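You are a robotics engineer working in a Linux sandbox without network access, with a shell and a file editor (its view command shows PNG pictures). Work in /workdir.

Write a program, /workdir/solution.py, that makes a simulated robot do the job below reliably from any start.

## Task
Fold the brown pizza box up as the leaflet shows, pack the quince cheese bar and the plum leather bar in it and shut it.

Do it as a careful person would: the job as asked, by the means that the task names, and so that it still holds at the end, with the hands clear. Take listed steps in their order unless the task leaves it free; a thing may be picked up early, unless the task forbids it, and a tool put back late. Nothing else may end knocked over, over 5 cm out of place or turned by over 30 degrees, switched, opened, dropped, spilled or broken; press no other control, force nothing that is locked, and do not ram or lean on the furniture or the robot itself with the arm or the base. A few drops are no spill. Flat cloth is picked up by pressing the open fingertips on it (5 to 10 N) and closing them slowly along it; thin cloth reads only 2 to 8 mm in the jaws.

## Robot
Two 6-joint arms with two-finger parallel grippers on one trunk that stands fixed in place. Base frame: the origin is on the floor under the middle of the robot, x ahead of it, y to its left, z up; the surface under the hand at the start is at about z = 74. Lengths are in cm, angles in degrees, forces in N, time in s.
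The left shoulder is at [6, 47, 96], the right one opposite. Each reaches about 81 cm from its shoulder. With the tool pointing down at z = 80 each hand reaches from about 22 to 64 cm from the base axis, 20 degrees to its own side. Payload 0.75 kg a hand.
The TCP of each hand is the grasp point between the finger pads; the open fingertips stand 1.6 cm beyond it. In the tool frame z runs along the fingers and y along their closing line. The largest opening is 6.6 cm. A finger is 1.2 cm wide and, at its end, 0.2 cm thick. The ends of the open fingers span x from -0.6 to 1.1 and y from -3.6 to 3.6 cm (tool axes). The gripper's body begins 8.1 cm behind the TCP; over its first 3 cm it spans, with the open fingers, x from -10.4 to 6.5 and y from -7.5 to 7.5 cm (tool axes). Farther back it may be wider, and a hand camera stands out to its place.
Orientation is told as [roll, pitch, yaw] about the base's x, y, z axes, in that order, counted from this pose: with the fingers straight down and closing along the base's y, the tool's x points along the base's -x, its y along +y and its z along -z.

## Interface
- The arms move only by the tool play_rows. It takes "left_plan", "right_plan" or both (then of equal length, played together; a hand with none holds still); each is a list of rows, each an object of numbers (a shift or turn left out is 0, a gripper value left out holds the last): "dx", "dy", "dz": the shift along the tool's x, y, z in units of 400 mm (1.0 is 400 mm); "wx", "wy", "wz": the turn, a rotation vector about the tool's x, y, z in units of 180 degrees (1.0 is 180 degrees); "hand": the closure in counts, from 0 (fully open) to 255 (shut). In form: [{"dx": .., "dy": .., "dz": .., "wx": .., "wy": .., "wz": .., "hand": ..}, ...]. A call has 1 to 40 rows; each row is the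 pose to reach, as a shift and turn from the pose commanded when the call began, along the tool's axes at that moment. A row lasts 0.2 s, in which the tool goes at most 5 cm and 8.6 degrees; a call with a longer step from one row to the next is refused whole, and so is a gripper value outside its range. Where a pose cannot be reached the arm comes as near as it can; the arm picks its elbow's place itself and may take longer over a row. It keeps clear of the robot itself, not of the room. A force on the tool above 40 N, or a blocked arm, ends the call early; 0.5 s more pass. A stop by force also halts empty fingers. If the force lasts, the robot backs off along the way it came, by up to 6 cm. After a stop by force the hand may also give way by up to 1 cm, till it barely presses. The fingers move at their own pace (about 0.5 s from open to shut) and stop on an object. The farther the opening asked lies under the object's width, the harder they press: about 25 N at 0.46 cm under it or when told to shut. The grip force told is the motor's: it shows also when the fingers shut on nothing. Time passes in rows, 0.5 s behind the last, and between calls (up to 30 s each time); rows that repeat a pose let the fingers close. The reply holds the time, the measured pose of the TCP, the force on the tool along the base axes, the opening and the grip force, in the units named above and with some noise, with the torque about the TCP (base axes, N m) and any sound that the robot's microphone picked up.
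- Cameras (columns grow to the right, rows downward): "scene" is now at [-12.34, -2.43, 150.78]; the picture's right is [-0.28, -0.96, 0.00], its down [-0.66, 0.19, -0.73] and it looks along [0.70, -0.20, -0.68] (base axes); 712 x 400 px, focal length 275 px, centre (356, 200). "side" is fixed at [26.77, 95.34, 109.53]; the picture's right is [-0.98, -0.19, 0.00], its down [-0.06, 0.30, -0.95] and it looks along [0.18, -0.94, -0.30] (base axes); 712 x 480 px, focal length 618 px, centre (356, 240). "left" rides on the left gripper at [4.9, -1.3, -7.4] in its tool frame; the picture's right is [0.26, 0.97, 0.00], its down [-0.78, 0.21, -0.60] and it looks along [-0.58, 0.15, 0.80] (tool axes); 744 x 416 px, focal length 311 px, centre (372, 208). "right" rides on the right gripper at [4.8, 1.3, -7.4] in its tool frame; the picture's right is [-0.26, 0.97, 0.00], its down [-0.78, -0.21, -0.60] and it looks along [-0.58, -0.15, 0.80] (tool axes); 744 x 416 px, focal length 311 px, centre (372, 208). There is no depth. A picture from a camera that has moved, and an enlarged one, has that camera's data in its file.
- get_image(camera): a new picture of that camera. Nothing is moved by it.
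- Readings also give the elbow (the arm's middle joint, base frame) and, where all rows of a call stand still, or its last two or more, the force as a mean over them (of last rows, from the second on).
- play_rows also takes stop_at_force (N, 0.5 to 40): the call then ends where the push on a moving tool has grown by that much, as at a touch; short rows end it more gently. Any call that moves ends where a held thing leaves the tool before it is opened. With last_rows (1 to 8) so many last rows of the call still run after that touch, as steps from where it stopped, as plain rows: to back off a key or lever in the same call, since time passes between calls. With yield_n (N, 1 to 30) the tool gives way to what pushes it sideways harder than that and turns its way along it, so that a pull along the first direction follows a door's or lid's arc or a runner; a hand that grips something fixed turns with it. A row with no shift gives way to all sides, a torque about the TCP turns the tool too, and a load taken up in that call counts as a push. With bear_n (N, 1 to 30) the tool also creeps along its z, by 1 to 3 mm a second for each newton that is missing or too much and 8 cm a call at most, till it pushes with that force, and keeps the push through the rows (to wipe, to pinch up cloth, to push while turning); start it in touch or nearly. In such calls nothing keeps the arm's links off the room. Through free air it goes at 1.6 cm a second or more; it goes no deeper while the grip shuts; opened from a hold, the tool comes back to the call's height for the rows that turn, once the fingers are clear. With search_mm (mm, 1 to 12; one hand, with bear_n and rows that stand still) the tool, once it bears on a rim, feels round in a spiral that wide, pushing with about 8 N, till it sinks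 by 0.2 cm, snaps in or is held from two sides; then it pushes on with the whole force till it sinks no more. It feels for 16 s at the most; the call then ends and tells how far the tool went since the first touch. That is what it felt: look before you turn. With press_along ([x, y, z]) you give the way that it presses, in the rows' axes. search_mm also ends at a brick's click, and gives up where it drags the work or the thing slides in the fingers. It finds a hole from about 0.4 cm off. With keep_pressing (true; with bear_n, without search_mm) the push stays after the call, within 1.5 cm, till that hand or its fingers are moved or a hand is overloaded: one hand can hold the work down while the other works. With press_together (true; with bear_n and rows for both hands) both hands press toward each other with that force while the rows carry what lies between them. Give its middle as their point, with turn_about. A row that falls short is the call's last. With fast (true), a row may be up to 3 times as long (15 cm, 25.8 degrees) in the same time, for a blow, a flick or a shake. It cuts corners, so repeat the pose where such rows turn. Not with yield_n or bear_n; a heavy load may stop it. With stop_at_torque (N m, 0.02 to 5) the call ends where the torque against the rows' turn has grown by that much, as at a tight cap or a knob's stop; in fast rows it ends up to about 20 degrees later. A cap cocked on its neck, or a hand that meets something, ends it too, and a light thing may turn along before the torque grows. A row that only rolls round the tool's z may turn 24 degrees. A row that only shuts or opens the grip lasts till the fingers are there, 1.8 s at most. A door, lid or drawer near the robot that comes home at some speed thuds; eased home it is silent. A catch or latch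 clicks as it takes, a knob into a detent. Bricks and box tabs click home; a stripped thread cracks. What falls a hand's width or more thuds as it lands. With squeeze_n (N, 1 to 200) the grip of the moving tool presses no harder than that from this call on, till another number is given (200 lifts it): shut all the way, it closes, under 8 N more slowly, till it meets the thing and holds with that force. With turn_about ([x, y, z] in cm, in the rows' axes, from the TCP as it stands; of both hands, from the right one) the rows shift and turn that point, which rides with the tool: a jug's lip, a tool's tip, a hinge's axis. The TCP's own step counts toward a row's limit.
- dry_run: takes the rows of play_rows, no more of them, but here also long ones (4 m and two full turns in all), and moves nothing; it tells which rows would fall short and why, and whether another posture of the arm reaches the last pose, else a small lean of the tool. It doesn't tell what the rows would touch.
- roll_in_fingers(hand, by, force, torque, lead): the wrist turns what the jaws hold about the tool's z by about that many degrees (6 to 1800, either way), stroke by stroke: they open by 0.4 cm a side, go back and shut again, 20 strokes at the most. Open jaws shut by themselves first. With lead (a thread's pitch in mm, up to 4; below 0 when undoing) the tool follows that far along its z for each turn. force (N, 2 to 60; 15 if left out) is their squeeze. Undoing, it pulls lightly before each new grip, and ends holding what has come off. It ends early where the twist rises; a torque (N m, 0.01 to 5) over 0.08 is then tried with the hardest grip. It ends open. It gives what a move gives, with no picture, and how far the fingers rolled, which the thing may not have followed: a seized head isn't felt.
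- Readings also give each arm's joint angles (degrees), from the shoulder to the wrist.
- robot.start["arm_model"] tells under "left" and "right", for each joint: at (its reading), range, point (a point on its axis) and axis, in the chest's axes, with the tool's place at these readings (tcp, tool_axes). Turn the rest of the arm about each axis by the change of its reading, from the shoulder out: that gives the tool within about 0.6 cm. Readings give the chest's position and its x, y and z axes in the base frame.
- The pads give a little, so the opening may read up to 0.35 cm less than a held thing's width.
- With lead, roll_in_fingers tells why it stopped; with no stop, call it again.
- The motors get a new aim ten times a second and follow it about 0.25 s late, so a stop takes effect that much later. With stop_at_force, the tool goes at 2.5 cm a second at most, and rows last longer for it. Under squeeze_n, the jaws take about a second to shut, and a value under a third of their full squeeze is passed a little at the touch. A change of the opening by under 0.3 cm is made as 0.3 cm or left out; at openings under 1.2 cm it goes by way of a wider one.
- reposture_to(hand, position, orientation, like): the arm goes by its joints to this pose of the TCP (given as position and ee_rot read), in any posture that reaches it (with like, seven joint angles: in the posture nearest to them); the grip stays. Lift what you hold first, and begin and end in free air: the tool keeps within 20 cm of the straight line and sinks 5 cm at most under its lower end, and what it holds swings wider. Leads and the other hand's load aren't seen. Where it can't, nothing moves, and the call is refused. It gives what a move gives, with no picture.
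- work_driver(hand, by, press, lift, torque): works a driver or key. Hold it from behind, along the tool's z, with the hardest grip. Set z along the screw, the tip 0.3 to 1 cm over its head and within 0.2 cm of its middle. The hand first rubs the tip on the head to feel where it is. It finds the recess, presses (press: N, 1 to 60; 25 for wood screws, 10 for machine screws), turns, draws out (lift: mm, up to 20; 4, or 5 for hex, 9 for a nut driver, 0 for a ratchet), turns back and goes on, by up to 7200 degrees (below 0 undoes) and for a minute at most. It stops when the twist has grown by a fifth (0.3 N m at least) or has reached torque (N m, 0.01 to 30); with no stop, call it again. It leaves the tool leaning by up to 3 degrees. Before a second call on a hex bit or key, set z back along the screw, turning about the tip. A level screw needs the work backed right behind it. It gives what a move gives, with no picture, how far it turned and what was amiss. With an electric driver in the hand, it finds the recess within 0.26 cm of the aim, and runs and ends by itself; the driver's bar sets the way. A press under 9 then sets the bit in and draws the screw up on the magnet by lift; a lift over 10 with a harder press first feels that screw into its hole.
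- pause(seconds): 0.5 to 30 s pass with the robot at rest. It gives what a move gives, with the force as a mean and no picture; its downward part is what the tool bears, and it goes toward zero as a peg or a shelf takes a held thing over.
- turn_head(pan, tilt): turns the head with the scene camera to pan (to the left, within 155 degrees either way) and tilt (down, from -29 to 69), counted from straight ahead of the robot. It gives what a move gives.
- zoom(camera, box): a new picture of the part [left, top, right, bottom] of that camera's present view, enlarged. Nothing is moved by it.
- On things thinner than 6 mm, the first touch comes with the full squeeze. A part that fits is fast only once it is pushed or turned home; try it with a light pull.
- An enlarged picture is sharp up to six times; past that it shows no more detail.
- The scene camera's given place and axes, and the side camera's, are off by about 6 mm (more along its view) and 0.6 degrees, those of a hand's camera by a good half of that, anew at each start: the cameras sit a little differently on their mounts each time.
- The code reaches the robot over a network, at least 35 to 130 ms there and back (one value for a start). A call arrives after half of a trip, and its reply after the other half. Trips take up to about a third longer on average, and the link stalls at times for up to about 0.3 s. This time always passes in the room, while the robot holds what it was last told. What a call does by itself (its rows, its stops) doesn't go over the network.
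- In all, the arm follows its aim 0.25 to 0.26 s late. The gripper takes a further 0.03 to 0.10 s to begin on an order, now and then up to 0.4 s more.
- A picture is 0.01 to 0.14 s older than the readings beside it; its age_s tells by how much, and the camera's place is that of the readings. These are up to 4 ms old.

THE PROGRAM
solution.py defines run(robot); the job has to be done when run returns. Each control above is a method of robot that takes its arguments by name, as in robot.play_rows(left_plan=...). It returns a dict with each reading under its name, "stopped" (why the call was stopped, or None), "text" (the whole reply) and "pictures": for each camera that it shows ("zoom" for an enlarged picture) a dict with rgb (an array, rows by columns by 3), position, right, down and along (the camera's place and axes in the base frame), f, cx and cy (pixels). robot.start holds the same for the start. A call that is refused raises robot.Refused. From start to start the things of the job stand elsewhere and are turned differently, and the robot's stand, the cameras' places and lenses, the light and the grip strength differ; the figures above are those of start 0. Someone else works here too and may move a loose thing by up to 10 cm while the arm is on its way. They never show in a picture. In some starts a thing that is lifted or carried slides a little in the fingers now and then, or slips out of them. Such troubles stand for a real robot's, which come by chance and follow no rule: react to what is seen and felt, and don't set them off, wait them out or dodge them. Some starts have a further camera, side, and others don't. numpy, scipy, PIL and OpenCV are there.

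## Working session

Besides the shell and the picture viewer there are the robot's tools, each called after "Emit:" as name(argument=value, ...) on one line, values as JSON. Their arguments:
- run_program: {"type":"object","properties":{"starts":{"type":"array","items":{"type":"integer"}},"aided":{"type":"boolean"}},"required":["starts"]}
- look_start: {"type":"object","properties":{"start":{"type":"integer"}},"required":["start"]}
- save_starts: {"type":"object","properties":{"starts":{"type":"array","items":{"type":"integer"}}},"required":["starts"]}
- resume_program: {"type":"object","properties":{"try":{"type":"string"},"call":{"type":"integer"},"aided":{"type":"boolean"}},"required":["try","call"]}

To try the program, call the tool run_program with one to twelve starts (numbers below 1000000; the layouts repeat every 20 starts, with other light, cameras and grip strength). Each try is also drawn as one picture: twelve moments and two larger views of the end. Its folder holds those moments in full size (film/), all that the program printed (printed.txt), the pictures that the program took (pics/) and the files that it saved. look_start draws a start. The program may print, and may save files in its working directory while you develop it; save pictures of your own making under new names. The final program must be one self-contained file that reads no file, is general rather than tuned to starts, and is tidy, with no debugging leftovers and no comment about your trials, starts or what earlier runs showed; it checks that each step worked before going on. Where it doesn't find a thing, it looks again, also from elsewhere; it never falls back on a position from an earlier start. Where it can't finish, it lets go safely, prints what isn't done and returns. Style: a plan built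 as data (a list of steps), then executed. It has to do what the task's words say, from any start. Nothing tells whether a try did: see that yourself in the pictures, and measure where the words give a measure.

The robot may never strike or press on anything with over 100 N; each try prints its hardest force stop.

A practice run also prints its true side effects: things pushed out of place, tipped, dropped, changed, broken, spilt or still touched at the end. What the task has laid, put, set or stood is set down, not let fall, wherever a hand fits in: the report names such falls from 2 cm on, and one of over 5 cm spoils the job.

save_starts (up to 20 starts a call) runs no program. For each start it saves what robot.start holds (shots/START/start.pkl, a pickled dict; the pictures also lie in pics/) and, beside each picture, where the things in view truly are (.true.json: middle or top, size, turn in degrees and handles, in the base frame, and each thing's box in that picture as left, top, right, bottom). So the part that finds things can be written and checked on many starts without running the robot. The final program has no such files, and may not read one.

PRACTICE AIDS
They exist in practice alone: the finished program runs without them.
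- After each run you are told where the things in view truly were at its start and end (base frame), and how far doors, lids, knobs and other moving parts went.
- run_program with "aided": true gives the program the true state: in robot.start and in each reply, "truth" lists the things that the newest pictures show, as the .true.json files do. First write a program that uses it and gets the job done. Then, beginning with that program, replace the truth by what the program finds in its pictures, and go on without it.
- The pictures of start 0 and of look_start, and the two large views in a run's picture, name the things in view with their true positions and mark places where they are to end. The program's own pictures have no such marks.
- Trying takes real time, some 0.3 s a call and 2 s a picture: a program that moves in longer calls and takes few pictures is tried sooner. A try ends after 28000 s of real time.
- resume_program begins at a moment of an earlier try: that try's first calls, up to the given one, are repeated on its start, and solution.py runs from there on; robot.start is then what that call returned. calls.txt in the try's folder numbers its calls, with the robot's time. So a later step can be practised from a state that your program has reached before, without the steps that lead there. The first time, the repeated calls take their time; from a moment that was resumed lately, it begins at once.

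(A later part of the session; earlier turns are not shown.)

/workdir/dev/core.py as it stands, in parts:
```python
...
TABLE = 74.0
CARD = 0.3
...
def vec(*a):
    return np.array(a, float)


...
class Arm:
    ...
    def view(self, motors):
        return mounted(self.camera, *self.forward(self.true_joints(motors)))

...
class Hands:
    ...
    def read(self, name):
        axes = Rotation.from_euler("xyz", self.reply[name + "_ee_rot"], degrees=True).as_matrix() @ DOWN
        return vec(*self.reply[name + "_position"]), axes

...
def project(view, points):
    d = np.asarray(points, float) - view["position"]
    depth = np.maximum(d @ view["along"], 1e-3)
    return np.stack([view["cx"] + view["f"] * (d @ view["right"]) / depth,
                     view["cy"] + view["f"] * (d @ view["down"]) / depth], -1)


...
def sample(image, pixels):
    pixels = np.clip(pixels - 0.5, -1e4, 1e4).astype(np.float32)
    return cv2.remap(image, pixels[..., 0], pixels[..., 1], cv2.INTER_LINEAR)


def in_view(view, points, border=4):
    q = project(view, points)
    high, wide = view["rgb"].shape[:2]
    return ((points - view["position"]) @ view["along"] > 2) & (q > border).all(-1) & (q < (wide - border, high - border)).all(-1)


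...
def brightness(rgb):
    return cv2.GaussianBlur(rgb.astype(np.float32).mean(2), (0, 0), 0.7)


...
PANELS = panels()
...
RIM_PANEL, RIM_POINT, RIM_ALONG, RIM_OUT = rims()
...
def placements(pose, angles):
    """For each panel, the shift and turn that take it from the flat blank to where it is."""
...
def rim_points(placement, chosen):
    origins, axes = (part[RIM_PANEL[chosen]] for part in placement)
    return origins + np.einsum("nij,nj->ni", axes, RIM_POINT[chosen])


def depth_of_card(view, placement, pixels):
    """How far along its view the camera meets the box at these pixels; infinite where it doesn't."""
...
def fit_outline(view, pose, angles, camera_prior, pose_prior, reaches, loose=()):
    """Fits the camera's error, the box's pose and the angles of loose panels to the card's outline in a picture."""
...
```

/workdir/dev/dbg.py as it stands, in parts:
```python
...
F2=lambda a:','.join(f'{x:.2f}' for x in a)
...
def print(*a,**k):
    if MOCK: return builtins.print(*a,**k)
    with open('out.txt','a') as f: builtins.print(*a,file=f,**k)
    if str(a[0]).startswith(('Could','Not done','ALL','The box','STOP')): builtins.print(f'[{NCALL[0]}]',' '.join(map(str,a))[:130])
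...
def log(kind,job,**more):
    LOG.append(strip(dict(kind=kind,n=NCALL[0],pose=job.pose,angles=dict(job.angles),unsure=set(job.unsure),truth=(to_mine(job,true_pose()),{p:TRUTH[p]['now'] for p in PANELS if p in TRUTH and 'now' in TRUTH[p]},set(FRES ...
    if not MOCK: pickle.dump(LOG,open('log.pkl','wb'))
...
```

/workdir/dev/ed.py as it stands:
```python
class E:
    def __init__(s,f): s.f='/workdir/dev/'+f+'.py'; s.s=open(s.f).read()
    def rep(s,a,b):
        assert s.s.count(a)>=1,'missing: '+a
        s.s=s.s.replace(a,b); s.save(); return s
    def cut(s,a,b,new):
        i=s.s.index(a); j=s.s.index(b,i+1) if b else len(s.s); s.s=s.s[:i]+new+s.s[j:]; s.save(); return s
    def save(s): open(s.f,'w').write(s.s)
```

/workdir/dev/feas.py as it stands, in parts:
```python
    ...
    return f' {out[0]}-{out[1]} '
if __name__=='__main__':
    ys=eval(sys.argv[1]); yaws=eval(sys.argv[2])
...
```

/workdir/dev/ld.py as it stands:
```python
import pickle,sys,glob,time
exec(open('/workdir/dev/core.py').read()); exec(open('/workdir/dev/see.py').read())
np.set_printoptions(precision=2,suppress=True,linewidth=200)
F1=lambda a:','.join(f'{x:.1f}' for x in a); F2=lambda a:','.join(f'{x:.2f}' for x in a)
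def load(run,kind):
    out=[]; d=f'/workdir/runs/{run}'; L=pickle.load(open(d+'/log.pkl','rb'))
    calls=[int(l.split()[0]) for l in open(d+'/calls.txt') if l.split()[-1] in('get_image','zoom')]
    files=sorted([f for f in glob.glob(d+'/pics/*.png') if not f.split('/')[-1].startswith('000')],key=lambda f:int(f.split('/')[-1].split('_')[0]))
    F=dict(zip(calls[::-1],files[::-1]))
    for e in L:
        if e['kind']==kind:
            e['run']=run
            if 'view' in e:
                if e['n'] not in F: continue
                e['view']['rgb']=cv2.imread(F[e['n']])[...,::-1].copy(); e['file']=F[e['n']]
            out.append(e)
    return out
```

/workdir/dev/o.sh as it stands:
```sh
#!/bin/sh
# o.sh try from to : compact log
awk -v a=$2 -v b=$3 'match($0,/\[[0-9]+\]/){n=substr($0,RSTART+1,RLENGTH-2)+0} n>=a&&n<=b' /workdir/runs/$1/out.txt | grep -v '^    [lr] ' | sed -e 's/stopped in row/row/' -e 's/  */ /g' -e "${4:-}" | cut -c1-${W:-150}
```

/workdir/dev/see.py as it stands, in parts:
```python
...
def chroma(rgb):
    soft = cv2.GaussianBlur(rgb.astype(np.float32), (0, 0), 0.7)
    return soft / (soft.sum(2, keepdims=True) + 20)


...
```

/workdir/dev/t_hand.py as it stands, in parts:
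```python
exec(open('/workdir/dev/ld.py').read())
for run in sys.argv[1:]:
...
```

View /workdir/tmp/a.png

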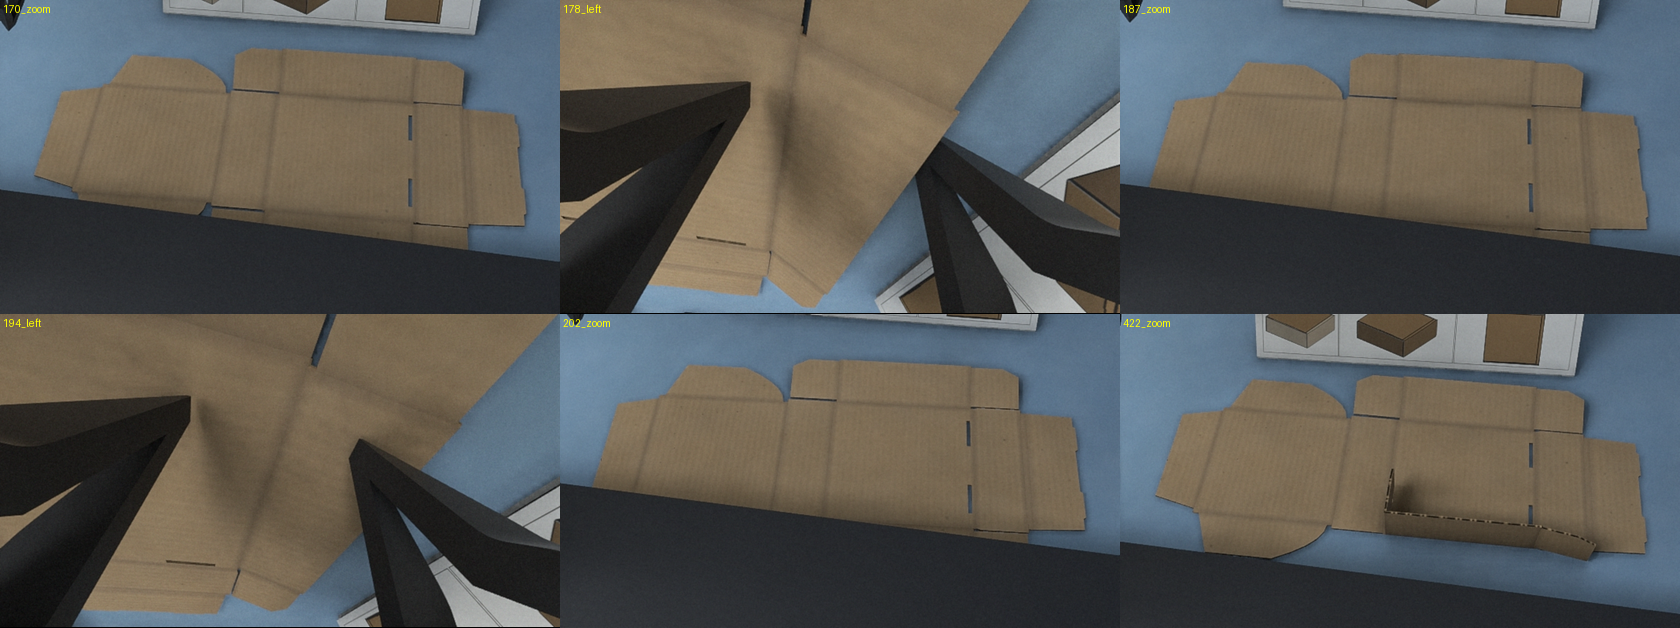

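```bash
cd /workdir
cat >> dev/see.py <<'EOF'


# ---------------------------------------------------------------- the folds as a picture shows them
SLABS = [np.array([(u, v, z) for u, v in corners for z in (0, CARD)]) for *_, corners in PANELS.values()]
RANGES = {"side": (0, 100), "ear": (-45, 110), "wing": (0, 110), "flap": (0, 130), "wall": (0, 110), "top": (0, 110), "lid": (0, 100)}


def fluted_edges():
    """Which rim points lie on cut edges across the flutes; those show as dark dashed lines."""
    flat = np.array([corners.mean(0) for *_, corners in PANELS.values()])
    beyond = (RIM_POINT + 0.12 * RIM_OUT)[:, :2].astype(np.float32)
    joined = [any(cv2.pointPolygonTest(corners.astype(np.float32), point.tolist(), False) > 0 for *_, corners in PANELS.values()) for point in beyond]
    return np.flatnonzero((np.abs(RIM_ALONG[:, 1]) > 0.6) & (RIM_POINT[:, 2] < CARD / 2) & ~np.array(joined))


FLUTED = fluted_edges()


class Evidence:
    """Tells how well a pose and a set of angles explain a picture: by what is card-coloured and by the dark cut edges."""

    def __init__(self, view):
        self.view, colours = view, chroma(view["rgb"])
        warm = colours[..., 0] - colours[..., 2]
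        card, table = np.percentile(warm[warm > 0.02], 60), np.percentile(warm[warm < 0.02], 20)
        level = (2 * warm - card - table) / (card - table)
        self.card = (np.clip(2.5 * level - 0.9, 0, 1) - np.clip(-2.5 * level - 0.9, 0, 1)).astype(np.float32)
        light = np.log(brightness(view["rgb"]) + 10)
        lines = cv2.morphologyEx(light, cv2.MORPH_BLACKHAT, np.ones((9, 9), np.uint8))
        self.lines = cv2.GaussianBlur(np.clip(lines / 0.45, 0, 1), (0, 0), 1.0)

    def cover(self, placement):
        mask = np.zeros(self.card.shape, np.uint8)
        for origin, axes, slab in zip(*placement, SLABS):
            corners = np.round((project(self.view, origin + slab @ axes.T) - 0.5) * 16).astype(np.int32)
            cv2.fillConvexPoly(mask, cv2.convexHull(corners), 1, shift=4)
        return mask

    def score(self, pose, angles):
        placement = placements(pose, angles)
        axes = placement[1][RIM_PANEL[FLUTED]]
        points = rim_points(placement, FLUTED) + axes[:, :, 2] * (CARD / 2 - 0.02)
        rays, pixels = points - self.view["position"], project(self.view, points)
        depth = rays @ self.view["along"]
        facing = -np.einsum("nij,nj,ni->n", axes, RIM_OUT[FLUTED], rays) / depth
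        shown = np.flatnonzero((facing > 0.2) & in_view(self.view, points))
        shown = shown[depth_of_card(self.view, placement, pixels[shown]) > depth[shown] - 0.3]
        dark = sample(self.lines, pixels[None, shown])[0] if len(shown) else 0.0
        area = (depth.mean() / self.view["f"]) ** 2 * float(np.vdot(self.card, self.cover(placement)))
        return area + 0.6 * ((dark - 0.2) * np.minimum(facing[shown], 0.8)).sum()

    def locate(self, pose, angles, turns):
        """The pose, turned by one of these angles and shifted anywhere nearby, that best covers the card."""
        card, best = cv2.copyMakeBorder(self.card[::4, ::4], *[30] * 4, cv2.BORDER_CONSTANT), (-np.inf, pose)
        middle = np.r_[pose[:2], TABLE]
        pixels_per_cm = (project(self.view, middle + np.array([X, Y])) - project(self.view, middle)).T
        for yaw in turns:
            turned = pose + (0, 0, yaw)
            score = cv2.matchTemplate(card, self.cover(placements(turned, angles))[::4, ::4].astype(np.float32), cv2.TM_CCORR)
            i, j = np.unravel_index(score.argmax(), score.shape)
            if score[i, j] > best[0]:
                best = score[i, j], turned + np.r_[np.linalg.solve(pixels_per_cm, 4 * vec(j - 30, i - 30)), 0]
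        return best[1]

    def scan(self, pose, angles, part, choices):
        """The best of these angles for one panel; a slight pull keeps it where it was if the picture does not tell."""
        scores = np.array([self.score(pose, {**angles, part: a}) - 0.004 * abs(a - angles[part]) for a in choices])
        return float(choices[scores.argmax()])


def measure_box(view, pose, angles, unsure):
    """The box's pose and angles in a picture, from where they were expected; unsure panels are sought at any angle."""
    evidence, angles = Evidence(view), dict(angles)
    parts = [part for part in PANELS if part in unsure]
    bent = [part for part in PANELS if part in unsure or abs(angles[part]) > 3]

    def refit(reaches):
        x, _, count = fit_outline(view, pose, angles, [1e-3] * 6, (2, 2, 4), reaches, bent)
        return pose + x[6:9], {**angles, **{part: angles[part] + a for part, a in zip(bent, x[9:])}}, count

    pose = evidence.locate(pose, angles, range(-14, 15, 2))
    pose, _, _ = refit((16, 8, 4))
    for _ in range(2):
        for part in parts:
            angles[part] = evidence.scan(pose, angles, part, np.arange(*RANGES[part.split()[-1]], 2.0))
        pose, _, count = refit((6, 3, 3))
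    for part in bent:
        angles[part] = evidence.scan(pose, angles, part, angles[part] + np.arange(-8, 8.1, 1.0))
    pose, fitted, count = refit((3, 3))
    return pose, angles, count, fitted
EOF
python3 - <<'EOF'
import sys; sys.path.insert(0,'/workdir/dev')
from ed import E
E('see').rep("    flat = np.array([corners.mean(0) for *_, corners in PANELS.values()])\n","")
EOF
cat > dev/t_look.py <<'EOF'
exec(open('/workdir/dev/ld.py').read())
from multiprocessing import Pool
AB=lambda n:''.join(w[0] for w in n.split()).upper().replace('FS','FaS')
def one(e):
    t0=time.time(); tp,ta,fresh=e['truth']; A={p:(e['angles'][p] if p in e['unsure'] else ta.get(p,e['angles'][p])) for p in PANELS}
    pose,ang,n,fit=measure_box(e['view'],e['pose'],A,e['unsure'])
    bad=np.abs((pose-tp)/(.3,.3,.7)).max()>1; s=''
    for p in PANELS:
        if p in ta and (p in e['unsure'] or abs(ang[p]-ta[p])>2.5):
            s+=f" {AB(p)}{'' if p in fresh else '~'}={ta[p]:.0f}{ang[p]-ta[p]:+.0f}/{fit[p]-ta[p]:+.0f}"; bad|=abs(ang[p]-ta[p])>2.5
    return bad,f"{e['run'][-7:].replace('start','')} {e['n']} {n} {F2(pose-tp)}{s}",time.time()-t0,pose-tp
if __name__=='__main__':
    L=[e for r in sys.argv[2:] for e in load(r,'look') if e['truth']]
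    with Pool(2) as P: R=P.map(one,L)
    for b,s,t,d in R:
        if b or sys.argv[1]=='all': print('*' if b else ' ',s)
    D=np.array([r[3] for r in R]); print(len(R),'bad',sum(r[0] for r in R),'time',np.mean([r[2] for r in R]),'mean',D.mean(0),'sd',D.std(0))
EOF
export OMP_NUM_THREADS=1 OPENBLAS_NUM_THREADS=1; python3 dev/t_look.py all 061_start10; python3 dev/t_look.py bad 061_start2 061_start3
```

```text
  10 51 257 -0.01,0.00,-0.02
  10 65 256 -0.00,0.01,-0.02
  10 76 221 0.05,0.09,0.07
* 10 112 215 0.07,0.07,0.07 FaS~=26-10/-2
* 10 125 256 0.08,0.06,0.06 FaS~=35-15/-3
* 10 135 266 0.06,0.10,0.10 FaS~=35-8/-2
* 10 151 183 0.12,0.07,0.15 FaS~=65-58/-54
* 10 165 177 0.13,0.07,0.06 FaS~=76-80/-77
  10 175 221 0.08,0.08,0.08
* 10 193 197 0.09,0.10,0.14 FaS~=87-95/-97 FFE=-16+12/+20 FBE=-16+17/+26
  10 203 340 0.07,0.17,0.10
* 10 216 273 0.02,0.19,0.01 FFE=-16-3/+1 NS=24+0/+0
  10 226 325 0.03,0.15,0.12
  10 239 330 0.04,0.16,0.17 NS~=36+0/+0
* 10 251 323 0.09,0.16,0.17 NS=70-10/-5
  10 265 313 0.02,0.13,0.15 NS=84-0/+3
  10 275 331 0.07,0.11,0.16
  10 298 314 0.07,0.13,0.15 FBE=78-0/+1 NBE=77+1/+1
  10 323 309 0.09,0.12,0.16 FBE=92+1/+1 NBE=92+0/+0
  10 335 341 0.09,0.10,0.19 IW=14-2/-1
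  10 360 319 0.09,0.07,0.21 FFE=78-0/-0 NFE=77+1/+1
* 10 385 329 0.11,0.10,0.17 IW=14-3/-1 FFE=92+1/+0 NFE=92+1/+1
* 10 398 245 0.10,0.07,0.19 FW=0-3/-3 WT=0+101/+101 IW=14+90/+90
23 bad 10 time 0.7694951969644298 mean [0.07 0.1  0.12] sd [0.04 0.05 0.07]
* _2 112 231 0.01,0.14,-0.08 FaS~=25-8/-1
* _2 125 266 0.00,0.12,-0.19 FaS~=34-13/-2
* _2 139 182 0.04,0.12,-0.14 FaS~=64-56/-52
* _2 152 173 0.04,0.09,-0.12 FaS~=75-78/-76
* _2 179 192 0.02,0.14,-0.11 FaS~=87-95/-97 FFE=-16+13/+21 FBE=-16+14/+21
* _2 229 336 0.01,0.17,-0.02 NS~=66-7/-7
* _2 239 337 0.00,0.16,-0.02 NS~=66-6/-1
* _2 328 312 0.01,0.12,0.01 IW=0-3/-2
* _2 339 336 0.01,0.15,-0.02 IW=15-5/-2
* _2 362 311 -0.00,0.14,-0.15 IW=15-5/-2 FFE=78+0/+0 FBE=92+8/+8 NFE=77+1/+1
* _2 386 315 -0.00,0.13,-0.10 IW=15-5/-2 FFE=92-0/+1 FBE=92+8/+8 NFE=92-0/-0
* _2 400 233 0.03,0.10,-0.04 FW=0-4/-3 WT=0+102/+102 IW=15+87/+87
* _3 121 221 0.06,0.04,0.11 FaS~=26-8/-2
* _3 134 263 0.02,0.01,-0.01 FaS~=34-12/-2
* _3 143 268 0.05,0.04,0.07 FaS~=34-8/-3
* _3 157 187 0.09,0.04,0.05 FaS~=43-23/-17
* _3 171 201 0.07,0.05,0.12 FaS~=15-5/-1
* _3 180 228 0.08,0.05,0.13 FaS~=15-5/-1
* _3 195 235 0.08,0.06,0.17 FaS~=15-5/-2 FFE=0-1/+2 FBE=-0-2/+2
* _3 204 282 0.10,0.12,0.20 FaS~=15-4/-0
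* _3 240 286 0.05,0.10,0.15 FaS~=20-4/-0 NS=35-0/+0
* _3 254 230 0.07,0.12,0.15 FaS~=26-5/-1 NS=67-7/+1
* _3 264 245 0.10,0.11,0.24 FaS~=26-8/-3 NS=67-5/+0
* _3 275 269 0.08,0.10,0.14 FaS~=23-5/+0 NS=79-1/+2
* _3 291 271 0.10,0.10,0.17 FaS~=23-4/+1 NS=84-0/+1 NFE=-10-0/-0 NBE=-10-0/+1
* _3 300 318 0.10,0.09,0.13 FaS~=23-7/-2
* _3 321 314 0.11,0.06,0.15 FaS~=23-6/-3 FBE=1-6/+2 NBE=78+0/+0
* _3 344 303 0.13,0.07,0.22 FaS~=23-7/-3 FBE=1-4/+2 NBE=92+1/+1
* _3 359 300 0.12,0.08,0.15 FaS~=23-7/-3 FBE=1-5/+2
* _3 375 302 0.14,0.08,0.28 FaS~=23-7/-3 FBE=1-5/+2
52 bad 30 time 0.7283635689662054 mean [0.03 0.09 0.02] sd [0.05 0.05 0.11]
```

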